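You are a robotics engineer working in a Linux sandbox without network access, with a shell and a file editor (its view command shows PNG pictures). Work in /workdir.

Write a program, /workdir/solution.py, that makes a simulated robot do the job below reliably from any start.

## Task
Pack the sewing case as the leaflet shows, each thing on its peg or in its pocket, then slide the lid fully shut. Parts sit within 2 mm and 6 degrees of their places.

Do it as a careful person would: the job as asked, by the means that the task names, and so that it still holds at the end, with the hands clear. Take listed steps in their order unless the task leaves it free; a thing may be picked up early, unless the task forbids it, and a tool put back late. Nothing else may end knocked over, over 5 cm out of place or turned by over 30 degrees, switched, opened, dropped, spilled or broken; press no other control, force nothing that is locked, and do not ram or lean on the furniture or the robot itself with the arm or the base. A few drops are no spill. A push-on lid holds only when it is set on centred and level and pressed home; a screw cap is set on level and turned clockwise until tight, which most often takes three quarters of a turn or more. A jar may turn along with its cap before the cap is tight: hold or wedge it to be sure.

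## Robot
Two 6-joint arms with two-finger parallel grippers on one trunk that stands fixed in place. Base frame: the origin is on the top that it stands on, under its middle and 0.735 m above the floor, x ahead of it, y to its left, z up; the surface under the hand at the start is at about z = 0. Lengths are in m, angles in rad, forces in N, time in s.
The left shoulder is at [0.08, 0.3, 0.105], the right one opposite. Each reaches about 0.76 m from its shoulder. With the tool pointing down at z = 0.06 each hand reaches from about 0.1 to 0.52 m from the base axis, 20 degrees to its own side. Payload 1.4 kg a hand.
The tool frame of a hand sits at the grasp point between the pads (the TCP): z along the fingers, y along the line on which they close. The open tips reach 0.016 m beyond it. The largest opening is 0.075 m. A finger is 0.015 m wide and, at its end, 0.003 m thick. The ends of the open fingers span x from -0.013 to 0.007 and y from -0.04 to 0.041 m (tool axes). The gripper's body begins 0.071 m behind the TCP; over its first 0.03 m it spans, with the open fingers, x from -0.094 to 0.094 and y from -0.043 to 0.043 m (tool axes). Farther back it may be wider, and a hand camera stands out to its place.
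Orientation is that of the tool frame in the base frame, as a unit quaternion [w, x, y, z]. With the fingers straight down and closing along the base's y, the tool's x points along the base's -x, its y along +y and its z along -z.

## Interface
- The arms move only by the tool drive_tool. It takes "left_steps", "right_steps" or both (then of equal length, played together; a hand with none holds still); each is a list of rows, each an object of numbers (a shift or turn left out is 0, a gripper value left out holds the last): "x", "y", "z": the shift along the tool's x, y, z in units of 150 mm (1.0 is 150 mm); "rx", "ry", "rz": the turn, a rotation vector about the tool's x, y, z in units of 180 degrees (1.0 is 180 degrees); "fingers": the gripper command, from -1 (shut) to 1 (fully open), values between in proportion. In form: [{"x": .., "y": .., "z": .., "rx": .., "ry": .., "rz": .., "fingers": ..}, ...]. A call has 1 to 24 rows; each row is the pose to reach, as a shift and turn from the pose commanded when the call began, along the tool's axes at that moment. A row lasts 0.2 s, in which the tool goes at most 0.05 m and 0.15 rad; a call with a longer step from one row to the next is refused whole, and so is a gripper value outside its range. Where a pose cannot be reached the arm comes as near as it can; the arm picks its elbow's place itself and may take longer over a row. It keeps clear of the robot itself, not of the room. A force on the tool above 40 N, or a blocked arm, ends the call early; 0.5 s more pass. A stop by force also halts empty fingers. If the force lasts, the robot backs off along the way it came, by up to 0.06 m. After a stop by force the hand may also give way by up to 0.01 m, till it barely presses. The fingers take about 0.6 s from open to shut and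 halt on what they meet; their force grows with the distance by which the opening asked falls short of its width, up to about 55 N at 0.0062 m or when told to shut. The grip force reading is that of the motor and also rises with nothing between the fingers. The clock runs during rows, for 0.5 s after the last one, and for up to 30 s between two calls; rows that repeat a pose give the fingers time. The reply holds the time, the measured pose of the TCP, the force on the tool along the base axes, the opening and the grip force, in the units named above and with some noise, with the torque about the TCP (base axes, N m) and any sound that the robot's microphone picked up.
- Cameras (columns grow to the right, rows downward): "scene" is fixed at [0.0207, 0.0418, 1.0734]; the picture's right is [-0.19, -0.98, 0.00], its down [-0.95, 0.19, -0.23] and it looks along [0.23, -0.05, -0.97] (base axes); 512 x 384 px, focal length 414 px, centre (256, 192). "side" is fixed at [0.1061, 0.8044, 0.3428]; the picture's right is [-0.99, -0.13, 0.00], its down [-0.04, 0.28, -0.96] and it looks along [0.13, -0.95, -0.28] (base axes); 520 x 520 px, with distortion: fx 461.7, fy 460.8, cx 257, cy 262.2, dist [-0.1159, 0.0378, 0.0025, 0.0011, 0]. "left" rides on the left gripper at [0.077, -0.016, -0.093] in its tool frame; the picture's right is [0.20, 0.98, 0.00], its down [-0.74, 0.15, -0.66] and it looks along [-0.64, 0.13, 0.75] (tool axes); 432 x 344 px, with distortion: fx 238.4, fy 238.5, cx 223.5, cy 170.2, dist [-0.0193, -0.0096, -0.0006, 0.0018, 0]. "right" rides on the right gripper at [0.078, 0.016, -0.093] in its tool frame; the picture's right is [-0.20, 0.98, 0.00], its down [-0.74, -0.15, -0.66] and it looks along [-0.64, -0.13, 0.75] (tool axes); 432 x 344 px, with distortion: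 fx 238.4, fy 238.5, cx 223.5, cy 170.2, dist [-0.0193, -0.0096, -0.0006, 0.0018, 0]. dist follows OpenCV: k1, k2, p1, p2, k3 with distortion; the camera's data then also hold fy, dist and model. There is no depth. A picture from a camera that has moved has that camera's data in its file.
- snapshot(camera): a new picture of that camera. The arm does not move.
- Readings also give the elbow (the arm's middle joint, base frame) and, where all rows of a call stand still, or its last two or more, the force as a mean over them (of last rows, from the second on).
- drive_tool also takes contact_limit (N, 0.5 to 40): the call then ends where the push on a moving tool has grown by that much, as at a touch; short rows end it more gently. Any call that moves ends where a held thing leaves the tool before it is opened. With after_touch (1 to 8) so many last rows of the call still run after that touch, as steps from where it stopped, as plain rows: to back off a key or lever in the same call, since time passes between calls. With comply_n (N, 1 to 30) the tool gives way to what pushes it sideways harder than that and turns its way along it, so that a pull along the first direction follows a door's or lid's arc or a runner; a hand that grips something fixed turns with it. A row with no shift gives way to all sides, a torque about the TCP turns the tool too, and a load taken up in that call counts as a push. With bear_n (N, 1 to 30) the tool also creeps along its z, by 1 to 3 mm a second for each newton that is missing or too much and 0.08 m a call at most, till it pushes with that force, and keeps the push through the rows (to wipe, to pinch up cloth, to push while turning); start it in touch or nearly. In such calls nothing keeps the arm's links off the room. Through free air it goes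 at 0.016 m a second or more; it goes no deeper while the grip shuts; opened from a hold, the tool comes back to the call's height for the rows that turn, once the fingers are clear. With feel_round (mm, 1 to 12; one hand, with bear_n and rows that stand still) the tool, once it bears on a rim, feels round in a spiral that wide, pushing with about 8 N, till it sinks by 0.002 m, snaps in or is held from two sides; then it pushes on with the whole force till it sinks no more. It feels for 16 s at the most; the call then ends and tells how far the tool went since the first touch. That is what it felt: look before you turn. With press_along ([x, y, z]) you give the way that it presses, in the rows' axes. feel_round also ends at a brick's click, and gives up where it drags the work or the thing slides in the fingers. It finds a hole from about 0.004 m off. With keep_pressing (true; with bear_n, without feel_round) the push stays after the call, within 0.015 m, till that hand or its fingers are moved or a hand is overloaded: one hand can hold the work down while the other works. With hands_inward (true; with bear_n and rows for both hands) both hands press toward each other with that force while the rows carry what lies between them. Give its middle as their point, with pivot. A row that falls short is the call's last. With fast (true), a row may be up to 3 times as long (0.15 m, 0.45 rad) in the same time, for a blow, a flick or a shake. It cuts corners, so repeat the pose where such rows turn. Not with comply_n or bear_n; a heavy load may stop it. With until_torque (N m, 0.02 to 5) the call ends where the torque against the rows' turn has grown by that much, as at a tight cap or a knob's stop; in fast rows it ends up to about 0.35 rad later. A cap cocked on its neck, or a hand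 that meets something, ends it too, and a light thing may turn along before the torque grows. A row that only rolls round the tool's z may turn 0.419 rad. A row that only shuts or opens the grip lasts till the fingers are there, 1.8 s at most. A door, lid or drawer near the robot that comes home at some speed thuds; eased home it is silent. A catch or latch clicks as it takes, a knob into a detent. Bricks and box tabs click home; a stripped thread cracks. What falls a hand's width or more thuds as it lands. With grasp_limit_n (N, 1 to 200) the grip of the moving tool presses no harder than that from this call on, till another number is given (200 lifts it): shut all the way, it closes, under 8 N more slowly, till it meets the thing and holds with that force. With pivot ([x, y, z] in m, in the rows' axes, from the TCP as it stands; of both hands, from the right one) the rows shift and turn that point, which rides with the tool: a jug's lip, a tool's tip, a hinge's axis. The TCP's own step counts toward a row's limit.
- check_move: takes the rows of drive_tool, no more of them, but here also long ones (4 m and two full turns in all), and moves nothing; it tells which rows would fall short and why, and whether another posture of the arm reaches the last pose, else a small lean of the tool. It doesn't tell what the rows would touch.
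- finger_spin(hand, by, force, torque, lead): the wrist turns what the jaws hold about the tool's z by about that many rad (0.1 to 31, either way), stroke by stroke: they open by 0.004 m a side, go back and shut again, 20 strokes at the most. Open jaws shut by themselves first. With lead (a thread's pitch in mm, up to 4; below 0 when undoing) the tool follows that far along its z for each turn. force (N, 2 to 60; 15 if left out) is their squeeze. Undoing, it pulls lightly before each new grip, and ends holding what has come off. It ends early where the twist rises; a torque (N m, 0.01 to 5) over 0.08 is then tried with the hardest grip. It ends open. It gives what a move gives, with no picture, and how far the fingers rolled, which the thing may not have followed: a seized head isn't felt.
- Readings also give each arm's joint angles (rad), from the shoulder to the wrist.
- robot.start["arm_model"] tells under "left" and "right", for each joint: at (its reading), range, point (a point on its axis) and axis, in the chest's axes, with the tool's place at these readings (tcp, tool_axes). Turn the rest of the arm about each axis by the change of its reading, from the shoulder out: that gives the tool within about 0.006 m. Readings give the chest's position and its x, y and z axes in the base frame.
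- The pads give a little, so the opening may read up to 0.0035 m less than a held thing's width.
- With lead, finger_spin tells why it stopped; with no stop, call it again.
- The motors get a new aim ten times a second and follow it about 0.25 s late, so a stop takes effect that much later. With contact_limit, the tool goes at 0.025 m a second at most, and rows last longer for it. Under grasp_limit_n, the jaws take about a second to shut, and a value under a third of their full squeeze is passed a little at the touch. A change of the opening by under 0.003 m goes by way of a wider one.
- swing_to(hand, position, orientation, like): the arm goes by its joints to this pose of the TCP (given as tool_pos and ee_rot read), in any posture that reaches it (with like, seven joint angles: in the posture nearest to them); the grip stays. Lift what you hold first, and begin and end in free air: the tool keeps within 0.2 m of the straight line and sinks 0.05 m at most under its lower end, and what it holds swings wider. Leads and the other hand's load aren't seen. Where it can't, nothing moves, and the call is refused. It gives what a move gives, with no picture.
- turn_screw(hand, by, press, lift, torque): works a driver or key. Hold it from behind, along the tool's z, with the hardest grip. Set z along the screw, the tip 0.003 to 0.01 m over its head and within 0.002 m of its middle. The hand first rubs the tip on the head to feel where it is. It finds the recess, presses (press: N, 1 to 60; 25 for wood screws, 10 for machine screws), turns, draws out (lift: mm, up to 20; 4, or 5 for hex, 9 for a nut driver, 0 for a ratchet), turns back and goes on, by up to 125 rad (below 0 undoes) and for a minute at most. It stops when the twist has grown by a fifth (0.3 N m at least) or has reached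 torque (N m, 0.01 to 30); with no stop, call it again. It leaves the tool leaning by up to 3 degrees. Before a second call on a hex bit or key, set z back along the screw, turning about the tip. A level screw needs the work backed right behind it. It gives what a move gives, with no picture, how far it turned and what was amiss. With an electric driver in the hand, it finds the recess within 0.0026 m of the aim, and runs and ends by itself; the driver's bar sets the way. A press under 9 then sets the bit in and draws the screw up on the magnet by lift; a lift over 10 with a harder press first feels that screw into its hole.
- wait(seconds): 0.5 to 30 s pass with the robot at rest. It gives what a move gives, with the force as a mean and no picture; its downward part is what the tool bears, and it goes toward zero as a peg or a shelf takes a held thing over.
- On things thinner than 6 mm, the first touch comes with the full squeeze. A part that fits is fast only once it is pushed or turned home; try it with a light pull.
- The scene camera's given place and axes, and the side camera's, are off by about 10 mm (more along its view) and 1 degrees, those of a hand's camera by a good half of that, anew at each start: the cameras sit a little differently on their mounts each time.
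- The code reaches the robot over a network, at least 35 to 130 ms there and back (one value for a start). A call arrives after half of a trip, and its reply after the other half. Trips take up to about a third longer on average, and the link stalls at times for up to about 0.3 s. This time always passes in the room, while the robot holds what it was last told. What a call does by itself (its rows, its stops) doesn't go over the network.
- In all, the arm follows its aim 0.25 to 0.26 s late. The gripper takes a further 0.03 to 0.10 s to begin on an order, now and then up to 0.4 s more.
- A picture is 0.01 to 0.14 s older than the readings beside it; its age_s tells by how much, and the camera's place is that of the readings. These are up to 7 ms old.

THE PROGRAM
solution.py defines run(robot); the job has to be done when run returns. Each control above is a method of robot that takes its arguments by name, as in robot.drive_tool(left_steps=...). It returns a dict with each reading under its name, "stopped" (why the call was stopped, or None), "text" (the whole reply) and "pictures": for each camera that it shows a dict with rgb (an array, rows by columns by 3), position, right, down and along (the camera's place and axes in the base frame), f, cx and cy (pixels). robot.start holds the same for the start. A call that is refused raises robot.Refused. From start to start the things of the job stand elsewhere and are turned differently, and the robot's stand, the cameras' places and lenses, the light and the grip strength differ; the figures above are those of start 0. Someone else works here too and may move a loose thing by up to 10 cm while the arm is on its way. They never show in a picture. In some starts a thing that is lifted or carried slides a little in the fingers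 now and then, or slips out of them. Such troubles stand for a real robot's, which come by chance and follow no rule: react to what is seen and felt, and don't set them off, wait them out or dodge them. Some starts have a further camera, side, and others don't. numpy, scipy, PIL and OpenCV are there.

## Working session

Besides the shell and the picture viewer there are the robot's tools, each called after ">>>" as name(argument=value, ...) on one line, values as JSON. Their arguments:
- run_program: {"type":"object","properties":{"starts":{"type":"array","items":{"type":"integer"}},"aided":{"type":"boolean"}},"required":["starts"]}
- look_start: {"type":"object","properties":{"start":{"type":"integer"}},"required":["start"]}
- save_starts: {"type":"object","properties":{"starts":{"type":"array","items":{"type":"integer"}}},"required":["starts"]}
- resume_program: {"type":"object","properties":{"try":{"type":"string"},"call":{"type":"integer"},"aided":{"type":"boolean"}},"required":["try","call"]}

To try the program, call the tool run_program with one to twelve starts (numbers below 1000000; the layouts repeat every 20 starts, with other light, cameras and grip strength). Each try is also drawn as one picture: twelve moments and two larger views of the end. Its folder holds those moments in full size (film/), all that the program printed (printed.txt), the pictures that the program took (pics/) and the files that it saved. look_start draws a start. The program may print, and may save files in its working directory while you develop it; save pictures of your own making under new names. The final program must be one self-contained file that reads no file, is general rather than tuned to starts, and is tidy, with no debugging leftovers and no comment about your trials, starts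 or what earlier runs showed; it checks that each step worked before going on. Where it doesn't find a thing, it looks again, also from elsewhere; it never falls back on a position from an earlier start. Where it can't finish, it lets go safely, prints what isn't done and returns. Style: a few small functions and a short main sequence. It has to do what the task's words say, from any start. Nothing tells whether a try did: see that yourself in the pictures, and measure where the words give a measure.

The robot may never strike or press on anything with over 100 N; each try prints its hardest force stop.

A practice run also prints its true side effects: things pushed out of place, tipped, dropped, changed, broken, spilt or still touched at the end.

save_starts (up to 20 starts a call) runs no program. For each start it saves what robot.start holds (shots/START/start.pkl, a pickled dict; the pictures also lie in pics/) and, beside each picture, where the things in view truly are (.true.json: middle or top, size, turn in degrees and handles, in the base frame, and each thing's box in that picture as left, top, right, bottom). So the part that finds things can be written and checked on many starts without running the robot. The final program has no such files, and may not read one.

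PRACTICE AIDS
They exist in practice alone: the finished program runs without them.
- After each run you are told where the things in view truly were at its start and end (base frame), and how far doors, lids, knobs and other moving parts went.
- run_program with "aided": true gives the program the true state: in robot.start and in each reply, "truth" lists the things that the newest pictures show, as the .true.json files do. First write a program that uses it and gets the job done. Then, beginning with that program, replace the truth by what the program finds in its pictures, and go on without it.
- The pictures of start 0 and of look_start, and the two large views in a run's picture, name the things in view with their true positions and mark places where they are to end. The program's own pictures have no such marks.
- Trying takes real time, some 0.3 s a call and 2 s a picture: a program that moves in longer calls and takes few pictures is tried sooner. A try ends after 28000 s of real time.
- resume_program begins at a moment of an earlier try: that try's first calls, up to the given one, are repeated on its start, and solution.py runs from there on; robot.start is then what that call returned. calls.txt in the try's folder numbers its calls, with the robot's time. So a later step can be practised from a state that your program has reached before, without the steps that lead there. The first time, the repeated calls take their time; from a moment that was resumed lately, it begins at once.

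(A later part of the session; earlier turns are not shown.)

```bash
cd /workdir && cat src/g_bench.py src/h_job.py
```

```text
# ---------------------------------------------------------------- keeping track of the table

def footprint(thing, pose):
    """The table's cells that a thing covers."""
    low, high = thing.corners.min(0), thing.corners.max(0)
    local = apply(inv(pose), TABLE + Z * apply(pose, (low + high) / 2)[2])
    return ((local > low) & (local < high)).all(-1)


def viewpoints(point, extra):
    """Tool poses whose camera sees a point below the fingertips, and a cost for each."""
    poses, costs = [], []
    for depth, lean, yaw in product(mm(85, 130, 180, 240) + extra, np.arange(-20, 51, 10) * DEG, ALL_ROUND[::2]):
        pose = frame(point, pointing(yaw, lean)) @ frame([0.52 * depth - 0.03, 0, -depth])
        poses.append(raised(pose, max(0, 0.1 - pose[2, 3])))
        costs.append(20 * depth + 4 * lean ** 2)
    return np.array(poses), np.array(costs)


class Bench:
    """The two arms, and where things were last seen."""

    def __init__(self, robot):
        self.robot, self.poses = robot, {}
        self.arms = [Arm(robot, "left"), Arm(robot, "right")]
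        self.busy = list(self.arms)
        self.gains, self.scene_error = white_balance(robot.start["pictures"]["scene"]), np.zeros(3)
        self.mat = None

    def clear_for(self, user=None):
        """Fold away each arm but this one."""
        for arm in self.busy:
            if arm is not user:
                bearing = np.copysign(45 * DEG, arm.chain.base[1])
                arm.travel(frame(arm.chain.base + rot(Z * bearing) @ mm(150, 0, 118), pointing(bearing, 15 * DEG)))
        self.busy = [user] if user else []

    def scene(self, picture):
        return View({**picture, "position": picture["position"] - self.scene_error}, self.gains)

    def overview(self):
        self.clear_for(None)
        return self.robot.snapshot(camera="scene")["pictures"]["scene"]

    def fixtures(self):
        """The camera's pole, the leaflet behind the mat, the wall beside it, and the arms' bases."""
        near, far = self.mat
        leaflet = frame([far[0] + 0.025, (near[1] + far[1]) / 2, 0], rot(Y * 25 * DEG)) @ frame(mm(50, 0, 0))
        found = [(np.eye(4), mm(50, 50, 400), 50 * MM), (leaflet, mm(50, 300, 300), 0),
                 (frame(Y * (near[1] - 0.35)), mm(900, 100, 900), 0)]
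        return found + [(frame(arm.chain.base), mm(radius, radius, height), radius * MM)
                        for arm in self.arms for radius, height in ((76, 84), (35, 150))]

    def obstacles(self, ignored=None):
        return self.fixtures() + [box for thing, pose in self.poses.items() if thing is not ignored
                                  for box in boxes(thing, pose)]

    def others(self, ignored):
        return [(thing.solids, pose) for thing, pose in self.poses.items() if thing is not ignored]

    def vacant(self, wanted):
        """The cells in front of the leaflet on which no other thing is known to lie."""
        cells = TABLE[..., 0] < self.mat[1][0] + 0.03
        for thing, pose in self.poses.items():
            if wanted not in (thing, CASE):
                cells &= ~footprint(thing, pose)
        return cells

    def note(self, thing, pose):
        """Record where a thing is; what lies in the case goes along with it."""
        if thing is CASE and CASE in self.poses:
            for other, old in self.poses.items():
                local = inv(self.poses[CASE]) @ old
                if other is not CASE and (np.abs(local[:2, 3]) < CASE.half[:2]).all():
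                    self.poses[other] = pose @ local
        self.poses[thing] = pose

    def track(self, view, thing):
        """Measure a thing about where it was last seen."""
        score, pose = refine(view, thing, self.poses[thing], 15 * MM, self.others(thing))
        seen = score > FOUND and visible_share(view, thing, pose, []) > (0.5 if thing in PARTS else 0.12)
        if seen:
            self.note(thing, pose)
        return seen

    def spot(self, view, thing):
        """Search the nearer part of a hand's picture for a thing."""
        near = norm(TABLE - view.pose[:3, 3], axis=-1) < (0.36 if thing in PARTS else 0.6)
        others = [] if thing is CASE else self.others(thing)
        found = [search(view, thing, near & self.vacant(thing), others)]
        if thing is not CASE and found[0][0] < SURE:
            floor = self.poses[CASE][2, 3] + (50 if thing is LID else 14) * MM
            cells = self.vacant(CASE) if thing is LID else footprint(CASE, self.poses[CASE])
            found.append(search(view, thing, near & cells, others * (thing is not LID), floor))
        score, pose = max(found, key=first)
        if score > FOUND:
            self.note(thing, pose)
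        return score > FOUND

    def look_at(self, point, extra=0.0, arms=None):
        """Take a hand's picture of a point on the table."""
        poses, costs = viewpoints(point, extra)
        options = []
        for arm in arms or self.arms:
            eyes = (poses @ arm.mount[1])[:, :3, 3]
            sight = point + unit(eyes - point)[:, None] * np.arange(0.03, 0.12, 0.005)[:, None]
            hidden = distance(sight, boxes(CASE, self.poses[CASE])).min(1) < 5 * MM
            cost = costs + 5 * hidden + awkwardness(arm, poses, FULL_OPENING, self.fixtures(), 10 * MM)
            options += [(cost[k] - 0.5 * (arm in self.busy), arm, poses[k]) for k in np.flatnonzero(cost < np.inf)]
        for _, arm, pose in sorted(options, key=first)[:8]:
            self.clear_for(arm)
            if arm.can_travel(pose):
                arm.travel(pose, FULL_OPENING)
                return arm.look()
        raise Trouble("no hand can look there")

    def hints(self, thing, picture):
        """Where a picture of the scene camera suggests that a thing is."""
        mark, places = ("china", (0, 0, 6), 16) if thing.name == "thimble" else thing.mark, []
        for _, pose in candidates(self.scene(picture), thing, self.vacant(thing), mark=mark):
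            if all(norm(pose[:3, 3] - place) > 0.06 for place in places):
                places.append(np.r_[pose[:2, 3], 20 * MM])
        return places[:2]

    def places_to_look(self, thing, picture):
        if thing in self.poses:
            yield np.r_[self.poses[thing][:2, 3], 20 * MM]
        yield from self.hints(thing, picture or self.overview())
        yield raised(self.poses[CASE], 20 * MM)[:3, 3]
        yield from lattice(mm(420, 180, 300), mm(380, 190, 0, -190, -380), mm(15)).transpose(1, 0, 2, 3).reshape(-1, 3)

    def locate(self, thing, picture=None):
        """Find a thing with the hand cameras; things not yet found are noted on the way."""
        for point in self.places_to_look(thing, picture):
            try:
                view = self.look_at(point, 0.02 if thing in PARTS else 0.07)
            except Trouble:
                continue
            wanted = [other for other in (CASE, LID, *PARTS[::-1]) if other is thing or other not in self.poses]
            if thing in [other for other in wanted if self.spot(view, other)]:
                return
        raise Lost(f"the {thing.name} is nowhere to be seen")

    def calibrate(self, arm, rough):
        """Learn how the hand is turned against its readings from a look at the level case."""
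        for extra in mm(70, 120, 30):
            view = self.look_at(raised(self.poses[CASE], 20 * MM)[:3, 3], extra, [arm])
            if self.spot(view, CASE):
                break
        else:
            raise Lost(f"the {arm.name} hand does not see the case")
        level = turn(between(self.poses[CASE][:3, 2], Z))
        swivel = wrap(heading(rough[:3, 0]) - heading((level @ self.poses[CASE])[:3, 0]))
        seen, axes = inv(arm.pose) @ self.poses[CASE], frame(axes=arm.pose[:3, :3])
        arm.chain.skew = arm.chain.skew @ axes.T @ turn(Z * swivel * (abs(swivel) < 7 * DEG)) @ level @ axes
        self.poses[CASE] = arm.pose @ seen

    def survey(self):
        """Find the mat and the case from above, then everything with the hands."""
        picture = self.overview()
        self.mat = mat_bounds(self.scene(picture))
        score, rough = search(self.scene(picture), CASE, self.vacant(CASE))
        if score < 0.3:
            raise Lost("the case is not in sight")
        self.poses[CASE], errors = rough, []
        for arm in self.arms:
            self.calibrate(arm, rough)
            errors.append((rough - self.poses[CASE])[:3, 3] * [1, 1, 0])
        self.scene_error = np.mean(errors, axis=0)
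        self.mat = mat_bounds(self.scene(picture))
        rough = {thing: self.hints(thing, picture) + [np.zeros(3)] for thing in (LID, *PARTS)}
        for thing in sorted(rough, key=lambda thing: rough[thing][0][1] + (thing.name == "thimble")):
            if thing not in self.poses:
                self.locate(thing, picture)


# ---------------------------------------------------------------- taking and putting down

DETOUR = 5.0    # the cost of setting a part down to take it anew


def width_between_pads(thing, hold):
    return 2 * (thing.half[0] if thing.is_round else thing.half[np.abs(hold[1, :3]).argmax()])


def placing_costs(bench, arm, part, hold):
    poses = placings(part, bench.poses[CASE], hold)
    return awkwardness(arm, poses, width_between_pads(part, hold) + NARROW, bench.obstacles(part), 35 * MM)


def lean_costs(bench, part):
    """What it costs each arm to put a part into the case, for each lean of the grip."""
    holds = inv(grips(part, np.eye(4))[0][:, 0])
    return {arm: np.array([placing_costs(bench, arm, part, hold).min() for hold in holds]) + 3 * (LEANS - 0.1) ** 2
            for arm in bench.arms}


def part_prospects(bench, part, ways):
    """The cost of what follows each way of taking a part, for each arm."""
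    if is_toppled(part, bench.poses[part]):
        slant = np.arccos(-ways[..., 2, 2]) / DEG
        return {arm: np.where(slant < 62, (slant - 50) / 3, 15 + abs(slant - 90) / 10) for arm in bench.arms}
    direct = lean_costs(bench, part)
    detour = np.min(list(direct.values())) + DETOUR + 3 * LEANS ** 2
    return {arm: np.minimum(direct[arm], detour)[:, None] for arm in bench.arms}


def levelled(pose):
    """The pose without a tilt that is too small to be believed."""
    axis = pose[:3, np.abs(pose[2, :3]).argmax()]
    error = between(axis * np.sign(axis[2]), Z)
    return frame(pose[:3, 3], rot(error * (norm(error) < 6 * DEG)) @ pose[:3, :3])


def choose_grip(bench, thing, prospects):
    """The arm, tool pose and opening with which to take a thing."""
    pose = levelled(bench.poses[thing])
    if thing.is_round and thing is not LID and not is_toppled(thing, pose):
        pose = frame(pose[:3, 3], rot(between(Z, pose[:3, 2])))
    ways, width = grips(thing, pose)
    poses, options = pose @ ways, []
    for arm, later in prospects(bench, thing, ways).items():
        cost = later + awkwardness(arm, poses, width + WIDE, bench.obstacles(thing), 25 * MM)
        cost -= (arm in bench.busy) * (norm(poses - raised(arm.aim, -HOVER), axis=(2, 3)) < 0.2)
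        options += [(cost[index], arm, poses[index]) for index in zip(*np.nonzero(cost < np.inf))]
    for _, arm, tool in sorted(options, key=first)[:25]:
        bench.clear_for(arm)
        if arm.can_travel(raised(tool, -4 * MM)):
            return arm, tool, width
    raise Trouble(f"no hand can take the {thing.name}")


def take(bench, thing, prospects):
    """Look at a thing from just above it, then grip it; returns the arm."""
    watcher = None
    for _ in range(5):
        arm, tool, width = choose_grip(bench, thing, prospects)
        if arm is watcher and apart(tool, arm.pose) < 25 * MM and norm(rotvec(inv(tool) @ arm.pose)) < 25 * DEG:
            break
        arm.travel(raised(tool, HOVER), FULL_OPENING)
        view, watcher = arm.look(), arm
        for other, pose in bench.poses.items():
            if other is not thing and distance(tool[:3, 3], boxes(other, pose)) < 0.07:
                bench.track(view, other)
        if not bench.spot(view, thing) and not bench.track(view, thing):
            bench.locate(thing)
            watcher = None
    else:
        raise Trouble(f"the {thing.name} does not stay where it was seen")
    arm.follow([arm.chain.eased(raised(tool, HOVER))], opening=width + WIDE)
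    arm.glide(raised(tool, 20 * MM), 0.1)
    arm.settle(raised(tool, 18 * MM), 3 * MM)
    arm.settle(tool, 1.2 * MM)
    arm.grip(0, 45 if thing is LID else 20)
    if abs(arm.opening - width + 1.5 * MM) > 4.5 * MM:
        arm.grip(min(FULL_OPENING, max(width, arm.opening) + WIDE))
        arm.travel(raised(tool, HOVER))
        raise Trouble(f"the fingers missed the {thing.name}")
    arm.load, arm.hold = thing, inv(arm.pose) @ levelled(bench.poses[thing])
    return arm


def watch_load(bench, arm):
    """Take a picture and measure the held thing in it."""
    view = arm.look()
    score, hold = refine_held(view, arm.load, arm.pose, arm.hold)
    if score < TRACKED or arm.opening < width_between_pads(arm.load, hold) - 6 * MM:
        raise Trouble(f"the {arm.load.name} is not properly in the fingers")
    arm.hold, bench.poses[arm.load] = hold, arm.pose @ hold
    return view


def watch_load_and_case(bench, arm):
    view = watch_load(bench, arm)
    if not bench.track(view, CASE) and not bench.spot(view, CASE):
        raise Trouble("the case is not where it was")


def let_go(bench, arm):
    """Ease off, open a little and draw the fingers up."""
    bench.poses[arm.load], arm.load = arm.pose @ arm.hold, None
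    arm.follow([arm.pose])
    arm.grip(arm.opening + NARROW + MM)
    arm.glide(arm.chain.eased(raised(arm.pose, 25 * MM)))


def resting_places(bench, part):
    """Free, even places on the table, and for each heading the cost of packing the part from there."""
    spots, radius = TABLE[25:220:12, 60:-60:12].reshape(-1, 3), part.half[0]
    inside = np.minimum(spots[:, :2] - bench.mat[0], bench.mat[1] - spots[:, :2]).min(1)
    spots = spots + np.outer(inside > 0, Z * MAT_TOP)
    room = distance(spots + Z * 8 * MM, bench.obstacles(part)) - radius
    keep = (room > 12 * MM) & (np.abs(inside) > radius + 8 * MM)
    spots, extra = spots[keep], 8 * np.exp(-room[keep] / 0.02) + 4 * np.exp((radius - np.abs(inside[keep])) / 0.01)
    poses = np.array([[frame(Z * 0.06, pointing(yaw, lean)) for yaw in ALL_ROUND] for lean in LEANS])
    poses = np.array([frame(spot) @ poses for spot in spots])
    costs = []
    for arm, later in lean_costs(bench, part).items():
        cramped = 20 * np.exp((0.15 - norm(spots - arm.chain.base, axis=1)) / 0.03)
        strain = 10 * np.exp(-arm.chain.margin(poses).clip(-0.2) / 0.04)
        costs.append((later[:, None] + strain).min(1) + cramped[:, None])
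    costs = np.min(costs, axis=0)
    for shift in range(len(ALL_ROUND)) if part.is_round else [len(ALL_ROUND) // 2]:
        costs = np.minimum(costs, np.roll(costs, shift, axis=1))
    return spots, costs + extra[:, None]


def choose_rest(bench, arm):
    """The tool pose that stands the held part where it can be taken well."""
    part = arm.load
    spots, later = resting_places(bench, part)
    corners, poses, costs = part.corners, [], []
    for lean, yaw in product(np.arange(-44, 45, 2) * DEG, ALL_ROUND):
        pose = frame(axes=pointing(yaw, lean)) @ arm.hold
        slant = tilt(pose) / DEG
        if slant < 3 + 20 * (abs(lean) > 30 * DEG) or abs(slant - 90) < 1.5:
            poses.append([frame(spot - [*pose[:2, 3], apply(pose, corners)[:, 2].min()], pointing(yaw, lean))
                          for spot in spots])
            costs.append(later[:, round(heading(pose[:3, 0]) / ALL_ROUND[1])] + slant / 4)
    poses, costs = np.reshape(poses, (-1, 4, 4)), np.ravel(costs)
    costs += 100 * (arm.chain.margin(raised(poses, 25 * MM)) < 0.03) + 3 * apart(poses, arm.pose)
    best = np.argsort(costs)[:3000]
    costs = costs[best] + awkwardness(arm, poses[best], arm.opening + NARROW, bench.obstacles(part), 25 * MM)
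    if not np.isfinite(costs).any():
        raise Trouble(f"there is no room to set the {part.name} down")
    return poses[best[costs.argmin()]]


def set_aside(bench, arm):
    tool = choose_rest(bench, arm)
    arm.travel(raised(tool, 20 * MM))
    arm.settle(raised(tool, 8 * MM), 3 * MM)
    arm.glide(raised(tool, -4 * MM), 0.02)
    let_go(bench, arm)


# ---------------------------------------------------------------- packing

def is_seated(bench, view, part):
    """Whether a picture shows the part sitting in its place."""
    seat = seats(part, bench.poses[CASE])[0]
    score, pose = measure(view, part, seat, square(0, 1), (0.7, 0.7, 3, 5, 5, 2), bench.others(part))
    error = inv(seat) @ pose
    seated = score > TRACKED and norm(error[:3, 3]) < 2 * MM and tilt(error) < 5 * DEG
    if seated:
        bench.poses[part] = seat
    return seated


def work_in(arm, goal):
    """Lower the held part; where it meets a rim, circle with a light push until it sinks."""
    arm.glide(raised(goal, -2 * MM), 0.02)
    for radius in mm(2, 3, 4, 5, 6, 8):
        height = arm.pose[2, 3] - goal[2, 3]
        if height < 2 * MM:
            break
        circle = [frame(rot(Z * angle) @ [radius, 0, height - 7 * MM]) @ goal for angle in np.arange(14) * np.pi / 5]
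        arm.follow(circle + [raised(goal, -6 * MM)])
    arm.follow([raised(goal, -10 * MM)])
    return arm.pose[2, 3] - goal[2, 3] < 2 * MM


def insert(bench, arm):
    """Put the held part into its place; returns False if this grip is no good for that."""
    part, choice = arm.load, None
    for _ in range(4):
        costs = placing_costs(bench, arm, part, arm.hold)
        if costs.min() > np.min(list(lean_costs(bench, part).values())) + DETOUR + 2 or np.isinf(costs.min()):
            return False
        goals = placings(part, bench.poses[CASE], arm.hold)
        if choice is not None and costs[choice] < costs.min() + 1 and apart(goals[choice], arm.pose) < 25 * MM:
            break
        choice = costs.argmin()
        arm.travel(raised(goals[choice], TRAVEL_HEIGHT - goals[choice][2, 3]))
        watch_load_and_case(bench, arm)
    goal = placings(part, bench.poses[CASE], arm.hold)[choice]
    arm.follow([arm.chain.eased(raised(goal, arm.aim[2, 3] - goal[2, 3]))])
    arm.glide(arm.chain.eased(raised(goal, 35 * MM)), 0.1)
    for attempt in range(8):
        arm.settle(raised(goal, (part.stroke + 3) * MM), MM)
        watch_load_and_case(bench, arm)
        goal = placings(part, bench.poses[CASE], arm.hold)[choice]
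        if apart(goal, arm.pose) > 15 * MM or arm.chain.margin(goal) < 0.01:
            raise Trouble(f"the {part.name} is not over its place")
        if apart(goal, arm.pose) < 3 * MM:
            arm.settle(raised(goal, (part.stroke + 1) * MM), 0.6 * MM)
            if work_in(arm, goal):
                let_go(bench, arm)
                return True
    raise Trouble(f"the {part.name} does not go in")


def recover(bench, trouble):
    """After a mishap, put down what is still held and find the case again."""
    print("Trying again:", trouble)
    for arm in bench.arms:
        if arm.load and arm.opening > 8 * MM:
            set_aside(bench, arm)
        elif arm.load:
            bench.poses[arm.load], arm.load = arm.pose @ arm.hold, None
    bench.locate(CASE)


def pack(bench, part):
    for _ in range(8):
        try:
            arm = take(bench, part, part_prospects)
            if is_toppled(part, bench.poses[part]) or not insert(bench, arm):
                arm.travel(raised(arm.pose, max(0, 0.07 - arm.pose[2, 3])))
                watch_load(bench, arm)
                set_aside(bench, arm)
                continue
            arm.travel(raised(arm.pose, TRAVEL_HEIGHT - arm.pose[2, 3]))
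            view = arm.look()
            if bench.track(view, CASE) and is_seated(bench, view, part):
                return
        except Trouble as trouble:
            recover(bench, trouble)
    raise Lost(f"the {part.name} could not be packed")


def run(robot):
    bench = Bench(robot)
    bench.survey()
    for part in PARTS:
        pack(bench, part)
    bench.clear_for(None)
```

```bash
cd /workdir && cat src/z_dev.py dev.py show.py ed.py plan_test.py
```

```text
# ================================================================ DEV OVERLAY
import pickle,time,traceback,sys
np.set_printoptions(precision=1,suppress=True,linewidth=200)
LOG=[];ST={'n':0,'bench':None,'truth':{},'moves':[]}
def _p(T):return '-' if T is None else '%s h%.0f t%.1f'%(T[:3,3]*1000,heading(T[:3,0])/DEG,min(tilt(T),np.pi-tilt(T))/DEG)
OUT=open('trace.txt','w');_print=print
def _say(*a):_print('%3d'%ST['n'],*a,file=OUT,flush=True)
def print(*a):_say('!!!',*a);_print(ST['n'],*a)
def _state():
    b=ST['bench']
    return b and dict(poses={t.name:p.copy() for t,p in b.poses.items()},mat=b.mat,err=b.scene_error,busy=[a.name for a in b.busy],arms={a.name:dict(load=a.load and a.load.name,hold=a.hold,skew=a.chain.skew,mount=a.mount,gains=a.gains,pose=a.pose,opening=a.opening) for a in b.arms})
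class _Robot:
    def __init__(s,r):s.r=r;s.start=r.start;s.Refused=r.Refused
    def __getattr__(s,n):
        def f(**k):
            if LOG and 'after' not in LOG[-1]:LOG[-1]['after']=_state()
            if len(LOG)>MAXPICS:raise SystemError('too many pictures')
            ST['n']+=1;x=getattr(s.r,n)(**k)
            if n=='snapshot':
                ST['truth'].update({t['name']:t for t in x.get('truth',[])})
                LOG.append(dict(n=ST['n'],cam=k['camera'],pic=x['pictures'][k['camera']],before=_state(),truth=dict(ST['truth']),why=[f.name for f in traceback.extract_stack()[:-1] if f.name not in('g','run','look')][-3:]))
                _say('pic',len(LOG)-1,k['camera'])
            elif n!='check_move':
                ST['moves'].append((ST['n'],n,k,{a:b for a,b in x.items() if a not in('pictures','truth')}))
                if x['stopped']:_say('STOPPED',x['stopped'])
                for a in x:
                    if 'sound' in a or 'heard' in a or 'micro' in a:_say('SOUND',x[a])
            return x
        return f
def _wrap(o,n,post=None,pre=None):
    f=o[n] if isinstance(o,dict) else getattr(o,n)
    def g(*a,**k):
        if pre:pre(*a,**k)
        r=f(*a,**k)
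        if post:post(r,*a,**k)
        return r
    o.__setitem__(n,g) if isinstance(o,dict) else setattr(o,n,g)
G=globals();MAXPICS=170
def _m(r,v,t,*a,**k):ST['m']=r;ST['best']=max(ST.get('best',0),r[0])
_wrap(G,'measure',_m)
def _z(*a,**k):ST['best']=0
_wrap(Bench,'spot',lambda r,b,v,t:(r or ST['best']>.3) and _say('  spot',t.name,r,'%.2f'%ST['best'],_p(b.poses.get(t))),_z)
_wrap(Bench,'track',lambda r,b,v,t:_say('  track',t.name,r,'%.2f'%ST['best'],_p(b.poses.get(t))),_z)
_wrap(Bench,'locate',None,lambda b,t,*a:_say('locate',t.name))
_wrap(Bench,'calibrate',lambda r,b,a,*x:_say('skew',a.name,rotvec(a.chain.skew)/DEG,'mount %.2f'%a.mount[0],_p(b.poses[CASE])))
_wrap(Bench,'survey',lambda r,b:_say('scene error',b.scene_error*1000,'mat',np.array(b.mat).ravel()*1000))
_wrap(Bench,'__init__',lambda r,b,x:ST.update(bench=b))
_wrap(G,'refine_held',lambda r,v,t,*a:_say('  held %.2f'%r[0],r[1][:3,3]*1000,'axis',np.arcsin(r[1][:2,2])/DEG))
_wrap(G,'choose_grip',lambda r,b,t,*a:_say(' grip',r[0].name,_p(r[1])))
_wrap(G,'take',lambda r,b,t,*a:_say(' took',t.name,'w %.1f'%(r.opening*1000),r.hold[:3,3]*1000,'axis',np.arcsin(r.hold[:2,2])/DEG))
_wrap(G,'choose_rest',lambda r,*a:_say(' rest',_p(r)))
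_wrap(G,'is_seated',lambda r,b,v,t:_say('  seated',t.name,r,'%.2f'%ST['m'][0],_p(inv(seats(t,b.poses[CASE])[0])@ST['m'][1])))
def _s0(*a):ST['s']=ST['n']
_wrap(Arm,'settle',lambda r,a,g,t:t<.0015 and _say('   settle',ST['n']-ST['s'],(a.pose-g)[:3,3]*1000),_s0)
def _w0(a,g,*x):ST['w']=g
_wrap(G,'work_in',lambda r,*a:(_say(' work_in',r),ST.pop('w')),_w0)
_wrap(Arm,'follow',lambda r,a,*x,**k:'w' in ST and _say('    at',(a.pose-ST['w'])[:3,3]*1000,'F',a.reply[a.name+'_ft_force']))
MARKS={}
def _mark(b,t=LID):MARKS[t.name]=(ST['n'],_state());_say('=====',t.name,'cpu %.0f'%time.process_time())
_wrap(G,'pack',None,_mark)
if 'shut' in G:_wrap(G,'shut',None,_mark)
_run=run
def run(robot):
    try:_run(_Robot(robot))
    except Exception:print(traceback.format_exc()[-700:])
    if LOG and 'after' not in LOG[-1]:LOG[-1]['after']=_state()
    _say('END pics',len(LOG),'cpu %.0f'%time.process_time())
    pickle.dump(dict(log=LOG,moves=ST['moves'],marks=MARKS),open('log.pkl','wb'))
from util import *
import os,time
for f in sorted(glob.glob('/workdir/src/[a-i]_*.py')):exec(compile(open(f).read(),f,'exec'))
TN={'case':'wooden sewing case','lid':'sliding lid','red reel':'red cotton reel','blue reel':'blue cotton reel','thimble':'china thimble','tape':'round pocket tape','pincushion':'tomato pincushion','wax':'beeswax block','needle case':'green needle case'}
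ALL=[CASE,LID]+PARTS;BY={t.name:t for t in ALL}
def draw(v,bodies,s=2,box=None,flip=True):
    im=bright(np.clip(cv2.resize(v.rgb,None,fx=s,fy=s,interpolation=cv2.INTER_CUBIC),0,255));c=v.size*s/2
    for k,(S,T) in enumerate(bodies):
        P=v.edges(S,T,bodies[:k]+bodies[k+1:],3.0 if s>1 else 5)[0]
        uv=(v.project(apply(T,P))+0.5)*s-0.5
        for p in uv:cv2.circle(im,tuple(np.round(p*16).astype(int)),10,[(0,255,255),(255,0,255),(255,255,0)][k%3],-1,cv2.LINE_AA,4)
        if k==0 and len(uv):c=uv.mean(0)
    if box: im=cv2.getRectSubPix(im,(box,box),tuple(map(float,c)))
    return np.ascontiguousarray(im[::-1,::-1] if flip else im)
def readpose(r,h):
    w,x,y,z=r[h+'_ee_rot'];return frame(r[h+'_tool_pos'],Rotation.from_quat([x,y,z,w]).as_matrix())
def load(r):
    d=sorted(glob.glob(f'/workdir/runs/*{r}'))[-1];return pickle.load(open(d+'/log.pkl','rb'))
def view_of(l,k='after'):
    a=l[k]['arms'][l['cam']];return View(l['pic'],a['gains'],a['pose']@a['mount'][1],[(gripper(a['opening']),a['pose'])])
def bench_of(st):
    s=start(0);b=Bench.__new__(Bench);b.arms=[];b.poses={BY[n]:p.copy() for n,p in st['poses'].items()};b.mat=st['mat'];b.scene_error=st['err'];b.clear_for=lambda a=None:0;b.packed=[BY[n] for n in st.get('packed',[])]
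    for h,x in st['arms'].items():
        a=Arm.__new__(Arm);a.name=h;a.chain=Chain(s['arm_model'][h],s['chest position']);a.chain.skew=x['skew'];T=a.order=x['pose']@x['skew'].T
        a.reply={h+'_tool_pos':T[:3,3],h+'_ee_rot':np.roll(Rotation.from_matrix(T[:3,:3]).as_quat(),1),h+'_grip_width':x['opening']}
        a.can_travel=lambda c:True;a.load=BY.get(x['load']);a.hold=x['hold'];a.mount=x['mount'];a.gains=x['gains'];b.arms.append(a)
    b.busy=[a for a in b.arms if a.name in st['busy']];return b
# show.py run scale cols idx...
from dev import *
L=load(sys.argv[1])['log'];s=float(sys.argv[2]);ims=[]
for i in [j for a in sys.argv[4:] for j in (range(int(a.split('-')[0]),int(a.split('-')[-1])+1))]:
    l=L[i]
    if l['cam']=='scene':im=cv2.resize(l['pic']['rgb'],(864,688))
    else:im=draw(view_of(l),[(BY[n].solids,p) for n,p in l['after']['poses'].items()],2)
    ims.append(label(cv2.resize(im,None,fx=s/2,fy=s/2,interpolation=cv2.INTER_AREA),i))
save('a',grid(ims,int(sys.argv[3])))
def sub(f,*pairs):
    import glob
    p=glob.glob(f'/workdir/src/{f}*.py')[0];s=open(p).read()
    for a,b in zip(pairs[::2],pairs[1::2]):
        assert s.count(a)==1,(s.count(a),a);s=s.replace(a,b)
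    open(p,'w').write(s)
def redef(f,name,text):
    "replace a def (top level or method) by text"
    import glob,ast
    p=glob.glob(f'/workdir/src/{f}*.py')[0];s=open(p).read();L=s.split('\n')
    n=[x for x in ast.walk(ast.parse(s)) if isinstance(x,ast.FunctionDef) and x.name==name];assert len(n)==1,name
    L[n[0].lineno-1:n[0].end_lineno]=text.strip('\n').split('\n');open(p,'w').write('\n'.join(L))
from dev import *
def fake(i):
    s=start(i);tr=truth(i);tr={**truth((i+20)%40),**tr};b=Bench.__new__(Bench);b.arms=[];b.busy=[];b.poses={}
    for h in('left','right'):
        a=Arm.__new__(Arm);a.name=h;a.reply=dict(s);a.chain=Chain(s['arm_model'][h],s['chest position']);a.order=a.pose;a.can_travel=lambda c:True;a.load=None;b.arms.append(a)
    b.clear_for=lambda a:0
    m=np.array(tr['sewing case project board']['centre'][:2]);b.mat=(m-[.16,.35],m+[.16,.35])
    for t in ALL:
        if TN[t.name] not in tr:continue
        x=tr[TN[t.name]];c=np.array(x['centre']);R=rot(Z*(x['yaw']+90*(t.name=='needle case'))*DEG)
        if t is CASE:c[2]=.006
        if t is LID:c[2]+=.0025
        if x['tilt']>60 and t.name!='needle case':R=R@rot(X*np.pi/2) if t.name=='wax' else rot(X*np.pi/2)
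        b.poses[t]=frame(c,R)
    return b
def put(a,T):
    a.order=T;a.reply[a.name+'_tool_pos']=T[:3,3];a.reply[a.name+'_ee_rot']=np.roll(Rotation.from_matrix(T[:3,:3]).as_quat(),1)
if __name__=='__main__':
  for i in range(int(sys.argv[1]),int(sys.argv[2])):
    b=fake(i);row='%2d'%i;t0=time.time()
    for t in PARTS:
        row+=' |'+t.name[:3]
        if t not in b.poses:continue
        try:
          for k in range(4):
            a,T,w=choose_grip(b,t,part_prospects);a.load=t;a.hold=inv(T)@b.poses[t];put(a,T);a.reply[a.name+'_grip_width']=w
            c=placing_costs(b,a,t,a.hold).min();ln=np.arcsin(-T[2,0])/DEG
            row+=' %s%.0f:%.1f'%(a.name[0],ln,awkwardness(a,T[None],w+WIDE,b.obstacles(t),.025)[0])
            if is_toppled(t,b.poses[t]) or c>np.min(list(lean_costs(b,t).values()))+DETOUR+2:
                P=choose_rest(b,a)@a.hold;row+=' >(%d,%d,t%d)'%(*(P[:2,3]*1000),tilt(P)/DEG)
                b.poses[t]=P if tilt(P)>1 else frame(P[:3,3],rot(Z*heading(P[:3,0])))
            else:row+='+%.1f'%c;break
        except Trouble as e:row+=' FAIL '+str(e)
        b.poses[t]=seats(t,b.poses[CASE])[0]
    print(row,'%.0fs'%(time.time()-t0))
```

```bash
cd /workdir && cat runs/012_start2/trace.txt | cut -c1-150 | head -330
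```

```text
  5 pic 0 scene
  8 pic 1 left
  8   spot case True 0.59 [389.5 -68.    0.9] h-88 t2.1
  8 skew left [ 1.8 -1.8  1.9] mount 0.77 [385.9 -75.4   4.2] h-90 t0.0
 12 pic 2 right
 12   spot case True 0.65 [379.3 -78.9   4.7] h-90 t2.3
 12 skew right [ 2.  -0.8 -0.9] mount 0.55 [384.2 -82.5   5.9] h-90 t0.0
 12 locate lid
 15 pic 3 right
 15   spot lid True 0.80 [ 417.5 -338.2   20.1] h90 t0.5
 15   spot blue reel False 0.39 -
 15 locate blue reel
 18 pic 4 right
 18   spot needle case True 0.77 [248.3 -73.9  13.9] h91 t0.9
 18   spot pincushion True 0.59 [148.5  69.8  19. ] h0 t1.1
 18   spot blue reel True 0.59 [194.2 -78.9  21.7] h-6 t0.3
 18   spot red reel False 0.38 -
 18 locate red reel
 21 pic 5 right
 21   spot thimble False 0.31 -
 25 pic 6 left
 25   spot red reel True 0.62 [479.4 124.5  20.2] h-1 t0.6
 25 locate tape
 28 pic 7 left
 28   spot wax True 0.89 [409.5 257.2  17.1] h129 t12.0
 28   spot thimble True 0.68 [347.9 192.8  15.3] h3 t2.0
 31 pic 8 left
 34 pic 9 left
 37 pic 10 left
 41 pic 11 left
 44 pic 12 left
 47 pic 13 left
 50 pic 14 left
 53 pic 15 left
 56 pic 16 left
 59 pic 17 left
 62 pic 18 left
 66 pic 19 right
 69 pic 20 right
 72 pic 21 right
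 75 pic 22 right
 79 pic 23 right
 79   spot tape True 0.82 [ 247.3 -437.9   14.5] h-0 t2.0
 79 scene error [9.8 8.1 0. ] mat [ 194. -462.  514.  240.]
 79 ===== red reel cpu 29
 81  grip left [476.8 126.   34.6] h150 t20.0
 83 pic 24 left
 83   spot red reel True 0.71 [479.2 122.6  18.8] h-4 t0.6
 84  grip left [476.6 124.1  33.3] h150 t20.0
 93    settle 5 [ 0.6  0.5 -0.2]
 94  took red reel w 29.3 [ 2.5  0.1 14.4] axis [-20.   -0.6]
 96 pic 25 left
 96   held 0.53 [ 2.9  0.2 12.6] axis [-19.8  -0.2]
 96   track case True 0.62 [381.9 -74.3   5.9] h-90 t1.5
108    settle 10 [ 1.2  0.  -1.1]
109 pic 26 left
109   held 0.48 [ 2.4  0.1 13.1] axis [-19.6  -0.1]
109   track case True 0.52 [384.8 -73.9   6.4] h-90 t1.5
119    settle 10 [-0.3  0.1 -0.8]
120     at [ 0.1 -0.4 -0.6] F [0.9, -0.1, -0.4]
121     at [ 0.5 -0.7 -1.1] F [3.0, -2.1, 4.3]
121  work_in True
126 pic 27 left
126   track case True 0.58 [382.5 -73.4   6. ] h-90 t1.5
126   seated red reel True 0.54 [ 0.   0.4 -0.4] h0 t3.1
126 ===== blue reel cpu 31
128  grip right [193.1 -80.   36.6] h-135 t10.0
130 pic 28 right
130   track needle case True 0.78 [249.5 -71.9  12.4] h91 t6.0
130   spot blue reel True 0.64 [193.9 -77.9  21.3] h-3 t0.2
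131  grip right [192.8 -79.1  36.2] h-135 t10.0
134    settle 1 [-0.3 -0.8  0. ]
135  took blue reel w 28.6 [-0.5  0.3 14.2] axis [-9.7  0.2]
137 pic 29 right
137   held 0.49 [-0.1  0.1 12.9] axis [-10.1   0.3]
137   track case True 0.63 [383.6 -83.8   8.5] h-90 t1.0
144    settle 5 [-0.1 -0.2 -0.9]
145 pic 30 right
145   held 0.55 [-0.2  0.1 13. ] axis [-10.    0.2]
145   track case True 0.59 [383.6 -83.1   8.4] h-90 t1.0
155    settle 10 [-0.7 -0.1 -0.4]
156     at [ 0.3 -0.1 -1.1] F [1.4, 0.4, 3.3]
157     at [ 0.1  0.1 -1.1] F [3.1, 1.8, 4.8]
157  work_in True
162 pic 31 right
162   track case True 0.62 [383.4 -83.3   7.9] h-90 t0.9
162   seated blue reel True 0.58 [ 0.1  0.3 -0.4] h-0 t0.2
162 ===== thimble cpu 34
163  grip right [344.7 189.7  26.1] h-135 t30.0
165 pic 32 right
165   spot thimble True 0.77 [349.7 185.3  21.1] h-3 t1.6
166  grip right [346.5 182.1  31.9] h-135 t30.0
173    settle 3 [ 0.4  0.7 -0.7]
174  took thimble w 17.5 [ 1.8 -0.7 10.6] axis [-30.5  -0.2]
176 pic 33 right
176   held 0.64 [3.  0.1 7.9] axis [-32.9  -0.1]
176   track case True 0.55 [386.7 -77.2   8.8] h-91 t3.1
179    settle 1 [0.1 0.2 0.4]
180 pic 34 right
180   held 0.48 [3.1 0.1 7.8] axis [-33.1  -0.4]
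180   track case True 0.47 [385.9 -79.4   7.8] h-91 t2.9
187    settle 7 [-0.5 -0.  -0.1]
188     at [ 0.3 -1.1  0.6] F [0.3, 0.2, 2.7]
189     at [-0.3  0.1  0.7] F [3.0, -0.2, 6.9]
189  work_in True
194 pic 35 right
194   track case True 0.54 [386.2 -76.1   8.6] h-91 t3.0
194   seated thimble True 0.54 [-0.3  0.6  0.6] h-0 t0.6
194 ===== tape cpu 36
195  grip right [ 247.3 -437.9   29.5] h150 t60.0
197 pic 36 right
197   spot tape True 0.74 [ 247.6 -438.8   16.9] h-2 t0.7
198  grip right [ 247.6 -438.8   31.9] h150 t60.0
201    settle 1 [ 0.4  0.4 -0.7]
202  took tape w 42.4 [-0.7 -1.  13.6] axis [0.3 0.1]
203 STOPPED stopped in row 7 (right hand): the held thing left the tool; the commanded pose is now the measured one
204 !!! Trying again: the right arm stopped: stopped in row 7 (right hand): the held thing left the tool; the commanded pose is now the measured one
204 locate case
207 pic 37 right
207   spot case True 0.56 [384.3 -81.9   6.2] h-90 t0.1
208  grip right [ 281.9 -412.4  113.1] h120 t60.0
210 pic 38 right
210   spot tape True 0.86 [ 246.7 -432.4   16.3] h-0 t1.5
211  grip right [ 246.7 -432.4   31.3] h120 t60.0
213 pic 39 right
213   spot tape True 0.73 [ 249.4 -432.2   17.2] h3 t1.7
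214  grip right [ 249.4 -432.2   32.2] h120 t60.0
217    settle 1 [-0.4 -0.3 -0.4]
218  took tape w 42.9 [-0.2  0.2 14.6] axis [ 0.3 -0.1]
220 pic 40 right
220   held 0.63 [ 0.6 -0.1 13.4] axis [-0.1  0.1]
220   track case True 0.49 [378.8 -81.3   7. ] h-90 t3.4
223    settle 1 [-0.3  0.1  0.6]
224 pic 41 right
224   held 0.49 [ 0.6 -0.  13.3] axis [-0.2  0.1]
224   track case False 0.39 [378.8 -81.3   7. ] h-90 t3.4
224 !!! Trying again: the case is not where it was
224  rest [258.6 111.9  30.3] h165 t0.0
230 locate case
233 pic 42 right
233   spot case True 0.55 [385.1 -83.5   6.3] h-90 t0.3
235  grip left [256.4 112.8  37.9] h135 t10.0
237 pic 43 left
237   spot tape True 0.86 [263.  118.6  16.5] h1 t0.3
238  grip left [261.9 119.7  31.4] h135 t10.0
242    settle 2 [0.1 0.1 0.4]
243  took tape w 42.8 [ 1.2 -0.2 15.3] axis [-10.2   0.4]
245 pic 44 left
245   held 0.73 [ 1.5  0.1 14.4] axis [-10.   -0.1]
245   track case True 0.53 [384.1 -73.    6.6] h-90 t1.2
250    settle 3 [-0.1 -0.2  0.1]
251 pic 45 left
251   held 0.47 [-0.6  0.8 16.9] axis [-8.5 -0.6]
251   track case False 0.42 [384.1 -73.    6.6] h-90 t1.2
251 !!! Trying again: the case is not where it was
251  rest [255.3 137.5  33.9] h135 t8.0
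257 locate case
260 pic 46 left
260   spot case True 0.49 [386.3 -76.1   4.1] h-90 t0.2
261  grip left [256.4 136.9  30.4] h120 t20.0
263 pic 47 left
263   spot tape True 0.86 [254.6 136.4  15.2] h-2 t0.6
264  grip left [253.  139.1  29.6] h120 t20.0
270    settle 3 [-0.4  1.1 -0. ]
271  took tape w 43.0 [ 1.   0.1 14.8] axis [-19.6  -0.5]
273 pic 48 left
273   held 0.71 [-0.   0.  14.4] axis [-19.6   0.1]
273   track case True 0.55 [382.4 -72.2   3.4] h-91 t2.1
277    settle 2 [ 0.5 -0.1  0.8]
278 pic 49 left
278   held 0.33 [-0.5  0.2 15.1] axis [-19.3  -0.2]
278 !!! Trying again: the tape is not properly in the fingers
278  rest [254.5 139.5  30.7] h135 t20.0
284 locate case
287 pic 50 left
287   spot case True 0.49 [386.9 -76.2   4.6] h-90 t0.4
288  grip left [255.4 138.5  30. ] h120 t20.0
290 pic 51 left
290   spot tape True 0.85 [256.4 136.6  15.1] h-2 t0.3
291  grip left [254.9 139.3  29.5] h120 t20.0
295    settle 1 [-0.3  0.2  0.5]
296  took tape w 42.6 [ 1.5  0.3 14.2] axis [-19.9   0.1]
298 pic 52 left
298   held 0.71 [ 0.5  0.  14.1] axis [-20.1   0.3]
298   track case True 0.51 [382.4 -72.2   3.2] h-91 t2.1
310    settle 10 [ 0.4 -0.1  2.1]
311 pic 53 left
311   held 0.36 [ 0.1  0.1 14.6] axis [-19.7   0. ]
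311 !!! Trying again: the tape is not properly in the fingers
311  rest [254.9 139.1  30.5] h135 t20.0
317 locate case
320 pic 54 left
320   spot case True 0.51 [386.8 -75.6   4.3] h-90 t0.2
321  grip left [255.7 138.1  30.3] h120 t20.0
323 pic 55 left
323   spot tape True 0.87 [256.6 136.8  15.2] h-1 t0.8
324  grip left [255.1 139.5  29.6] h120 t20.0
329    settle 2 [0.1 0.3 0.4]
330  took tape w 42.9 [ 1.9 -0.4 15.1] axis [-19.8  -0.1]
332 pic 56 left
332   held 0.72 [ 1.2  0.1 15. ] axis [-20.    0.4]
332   track case True 0.54 [382.5 -72.    3.2] h-91 t2.0
343    settle 9 [0.  0.1 1. ]
344 pic 57 left
344   held 0.34 [ 0.6  0.4 15.8] axis [-19.5   0.2]
344 !!! Trying again: the tape is not properly in the fingers
344  rest [255.1 138.7  31.6] h135 t20.0
350 locate case
353 pic 58 left
353   spot case True 0.50 [386.5 -75.9   4.1] h-90 t0.2
354  grip left [255.4 139.   30.3] h120 t20.0
356 pic 59 left
356   spot tape True 0.86 [256.  137.2  15.2] h-1 t0.3
357  grip left [254.4 139.8  29.7] h120 t20.0
361    settle 2 [-1.   0.4 -0.1]
362  took tape w 42.9 [ 2.3  0.2 14.6] axis [-20.2   0.3]
364 pic 60 left
364   held 0.71 [ 1.5 -0.  14.8] axis [-20.2   0.5]
364   track case True 0.50 [382.4 -72.4   3. ] h-91 t2.0
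376    settle 10 [-0.2 -0.1  1.3]
377 pic 61 left
377   held 0.34 [ 0.8  0.3 15.9] axis [-19.7   0.3]
377 !!! Trying again: the tape is not properly in the fingers
377  rest [255.4 138.6  31.7] h135 t20.0
383 locate case
386 pic 62 left
386   spot case True 0.52 [386.8 -76.    4.4] h-90 t0.3
387  grip left [255.1 138.8  30.1] h120 t20.0
389 pic 63 left
389   spot tape True 0.86 [256.9 136.1  15.4] h-3 t0.4
390  grip left [255.4 138.7  29.8] h120 t20.0
395    settle 2 [ 0.  -0.   0.8]
396  took tape w 42.8 [ 2.2 -0.3 14.5] axis [-19.7   0. ]
398 pic 64 left
398   held 0.75 [ 5.1 -0.2 23.4] axis [-19.9   0.7]
398   track case True 0.52 [382.3 -72.4   3.3] h-91 t1.9
410    settle 10 [ 0.1 -0.   2.1]
411 pic 65 left
411   held 0.41 [ 4.4  0.  24.5] axis [-19.    0.5]
411   track case True 0.46 [381.8 -75.3   1.2] h-91 t2.7
421    settle 10 [0.3 0.6 0.9]
422     at [1.  0.  2.2] F [0.3, -0.1, 0.9]
423     at [1.1 0.  1.8] F [-0.3, 1.2, 0.2]
424     at [1.2 0.  1.5] F [1.2, -0.1, 3.0]
424  work_in True
429 pic 66 left
429   track case True 0.55 [382.9 -71.6   3.8] h-90 t2.1
429   seated tape True 0.70 [ 0.3 -0.3  0.3] h0 t0.5
429 ===== pincushion cpu 72
431  grip right [148.5  69.8  28. ] h-105 t60.0
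433 pic 67 right
433   spot pincushion True 0.52 [151.8  69.2  23.3] h1 t1.1
434  grip right [151.8  69.2  32.3] h-105 t60.0
439    settle 2 [-0.  -0.4 -0.3]
440  took pincushion w 50.7 [-0.4  0.2  8.6] axis [ 0.1 -0.2]
442 pic 68 right
442   held 0.43 [0.9 0.1 7.6] axis [ 0.7 -0.6]
442   track case True 0.56 [384.7 -80.5   8.5] h-90 t2.3
447    settle 3 [ 0.5  0.6 -0.5]
448 pic 69 right
448   held 0.54 [0.9 0.2 7.5] axis [ 0.2 -0.5]
448   track case True 0.47 [384.6 -82.    8.4] h-90 t2.7
458    settle 10 [-0.6  0.1 -0.3]
459     at [-0.2 -0.5  0.8] F [1.3, 1.3, 2.4]
460     at [-0.  -0.2  0.3] F [2.7, 2.3, 5.5]
460  work_in True
465 pic 70 right
465   track case False 0.38 [384.6 -82.    8.4] h-90 t2.7
466  grip right [ 406.2 -145.3   38.3] h-90 t60.0
468 pic 71 right
468   track case True 0.52 [384.6 -79.2   8.1] h-90 t2.6
468   track thimble True 0.50 [424.9 -99.1  33.3] h-88 t1.6
468   spot pincushion False 0.45 [ 406.4 -142.3   29.3] h15 t2.7
468   track pincushion True 0.52 [ 406.4 -141.5   30.2] h12 t2.6
469  grip right [ 406.4 -141.5   39.2] h-90 t60.0
473    settle 1 [0.7 0.5 0.4]
474  took pincushion w 50.5 [0.1 0.1 8.2] axis [ 0.2 -0. ]
476 pic 72 right
476   held 0.44 [2.7 0.2 8.8] axis [2.9 0.3]
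476   track case True 0.54 [385.5 -79.7   8.7] h-90 t2.7
488    settle 10 [ 0.2  0.  -1.3]
489 pic 73 right
489   held 0.54 [2.6 0.3 8.8] axis [1.7 0.3]
489   track case False 0.45 [385.5 -79.7   8.7] h-90 t2.7
489   spot case False 0.34 [385.5 -79.7   8.7] h-90 t2.7
489 !!! Trying again: the case is not where it was
489  rest [139.   66.7  25.4] h-105 t2.0
495 locate case
498 pic 74 right
498   spot case True 0.52 [385.2 -82.6   6.5] h-90 t0.3
499  grip right [138.8  63.9  33.3] h-105 t60.0
501 pic 75 right
501   spot pincushion True 0.51 [139.3  64.3  22.5] h1 t1.3
502  grip right [139.3  64.3  31.5] h-105 t60.0
507    settle 3 [-0.3 -0.9  0.5]
508  took pincushion w 50.8 [-1.2  0.3  8.7] axis [0.5 0.4]
510 pic 76 right
510   held 0.44 [-0.2  0.1  6.3] axis [ 1.  -0.2]
510   track case False 0.32 [385.2 -82.6   6.5] h-90 t0.3
510 !!! Trying again: the case is not where it was
510  rest [138.1  87.8  23.2] h-105 t0.0
516 locate case
519 pic 77 right
519   spot case True 0.51 [385.  -83.1   6.3] h-90 t0.2
520  grip right [138.6  86.4  33.6] h-105 t60.0
522 pic 78 right
522   spot pincushion True 0.52 [139.3  88.4  23.1] h2 t1.0
523  grip right [139.3  88.4  32.1] h-105 t60.0
527    settle 1 [ 0.4 -0.6  0.5]
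528  took pincushion w 50.5 [-0.6  0.4  6.5] axis [-0.  -0.1]
530 pic 79 right
530   held 0.45 [0.1 0.2 7.8] axis [ 2.4 -0.1]
530   track case True 0.50 [385.7 -80.4   8.7] h-90 t2.5
537    settle 5 [ 0.1 -0.1 -0.4]
538 pic 80 right
538   held 0.54 [0.  0.2 7.9] axis [ 2.5 -0.2]
538   track case False 0.46 [385.7 -80.4   8.7] h-90 t2.5
538 !!! Trying again: the case is not where it was
538  rest [138.2  64.3  24.7] h-105 t2.0
544 locate case
547 pic 81 right
547   spot case True 0.52 [385.5 -83.3   6.3] h-90 t0.4
548  grip right [137.8  65.   32.5] h-105 t60.0
550 pic 82 right
550   spot pincushion True 0.50 [137.2  66.7  23.2] h3 t1.3
551  grip right [137.2  66.7  32.2] h-105 t60.0
555    settle 2 [ 0.4 -0.1 -0. ]
556  took pincushion w 50.3 [ 1.1 -0.1  8.6] axis [-0.8  0.3]
558 pic 83 right
558   held 0.48 [ 2.4  0.2 12. ] axis [1.7 0.2]
```

```bash
cd /workdir && cat util.py; ls runs; ls runs/012_start2
```

```text
import cv2,numpy as np,pickle,json,glob
def proj(c,P):
    P=np.asarray(P,float)-np.array(c['position'])
    x=P@np.array(c['right']);y=P@np.array(c['down']);z=P@np.array(c['along'])
    x=x/z;y=y/z
    if c.get('dist') is not None:
        k1,k2,p1,p2,k3=c['dist'];r=x*x+y*y;g=1+r*(k1+r*(k2+r*k3))
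        x,y=x*g+2*p1*x*y+p2*(r+2*x*x),y*g+p1*(r+2*y*y)+2*p2*x*y
    return np.stack([c['f']*x+c['cx'],c.get('fy',c['f'])*y+c['cy']],-1)
def top(c,z=0.02,res=0.0015,x0=0.05,x1=0.6,y0=-0.58,y1=0.55):
    X,Y=np.meshgrid(np.arange(x1,x0,-res),np.arange(y1,y0,-res),indexing='ij')
    uv=proj(c,np.stack([X,Y,X*0+z],-1)).astype(np.float32)
    return cv2.remap(c['rgb'],uv[...,0],uv[...,1],cv2.INTER_CUBIC)
def start(i): return pickle.load(open(f'/workdir/shots/{i}/start.pkl','rb'))
def truth(i):
    d={}
    for f in glob.glob(f'/workdir/shots/{i}/pics/*.true.json'):
        for t in json.load(open(f))['things']: d[t['name']]=t
    return d
def grid(ims,n):
    h=max(i.shape[0] for i in ims);w=max(i.shape[1] for i in ims)
    ims=[cv2.copyMakeBorder(i,0,h-i.shape[0],0,w-i.shape[1],0) for i in ims]
    while len(ims)%n: ims.append(ims[0]*0)
    return np.vstack([np.hstack(ims[k:k+n]) for k in range(0,len(ims),n)])
def save(n,im): cv2.imwrite(f'/workdir/v/{n}.png',im[...,::-1] if im.ndim==3 else im)
def label(im,t):
    im=np.ascontiguousarray(im);cv2.putText(im,str(t),(3,16),0,0.55,(0,0,0),3);cv2.putText(im,str(t),(3,16),0,0.55,(255,255,0),1);return im
import sys;sys.path.insert(0,'/workdir/src')
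np.set_printoptions(precision=3,suppress=True,linewidth=170)
def plot(series,title='',w=400,h=300,dots=False):
    im=np.full((h,w,3),255,np.uint8);A=np.vstack([np.c_[x,y] for x,y in series]);lo=A.min(0);hi=A.max(0)+1e-9
    f=lambda P:np.c_[20+(P[:,0]-lo[0])/(hi[0]-lo[0])*(w-30),h-20-(P[:,1]-lo[1])/(hi[1]-lo[1])*(h-45)].astype(np.int32)
    o=np.clip(f(np.zeros((1,2)))[0],-5,5000);cv2.line(im,(0,o[1]),(w,o[1]),(200,200,200));cv2.line(im,(o[0],0),(o[0],h),(200,200,200))
    for (x,y),c in zip(series,[(255,0,0),(0,150,0),(0,0,255),(0,0,0),(200,0,200),(0,170,170)]*9):
        P=f(np.c_[x,y])
        if not dots:cv2.polylines(im,[P],False,c)
        for p in P:cv2.circle(im,tuple(p),2,c,-1)
    cv2.putText(im,'%s x[%.3g,%.3g] y[%.3g,%.3g]'%(title,lo[0],hi[0],lo[1],hi[1]),(3,14),0,0.45,(0,0,0));return im
def crop(im,x0,y0,x1,y1,s=4,flip=True):
    if flip: im=im[::-1,::-1]
    return cv2.resize(np.ascontiguousarray(im[max(y0,0):y1,max(x0,0):x1]),None,fx=s,fy=s,interpolation=cv2.INTER_CUBIC)
def bright(im,g=0.7): return (255*(im/255.)**g).astype(np.uint8)
def camT(c):
    from k0 import frame,Rot
    return frame(c['position'],Rot.from_matrix(np.array([c['right'],c['down'],c['along']]).T).as_matrix())
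002_start10
003_start0
004_start0
004_start1
005_start16
007_start11
007_start8
007_start9
008_start11
008_start8
008_start9
009_start0
010_start0
011_start0
012_start0
012_start2
calls.txt
film
film.png
log.pkl
pics
printed.txt
solution.py
trace.txt
```

```bash
cd /workdir && OMP_NUM_THREADS=1 python3 show.py 012_start2 1.4 3 41 45 49 70 73 76
```

```text
(no output)
```

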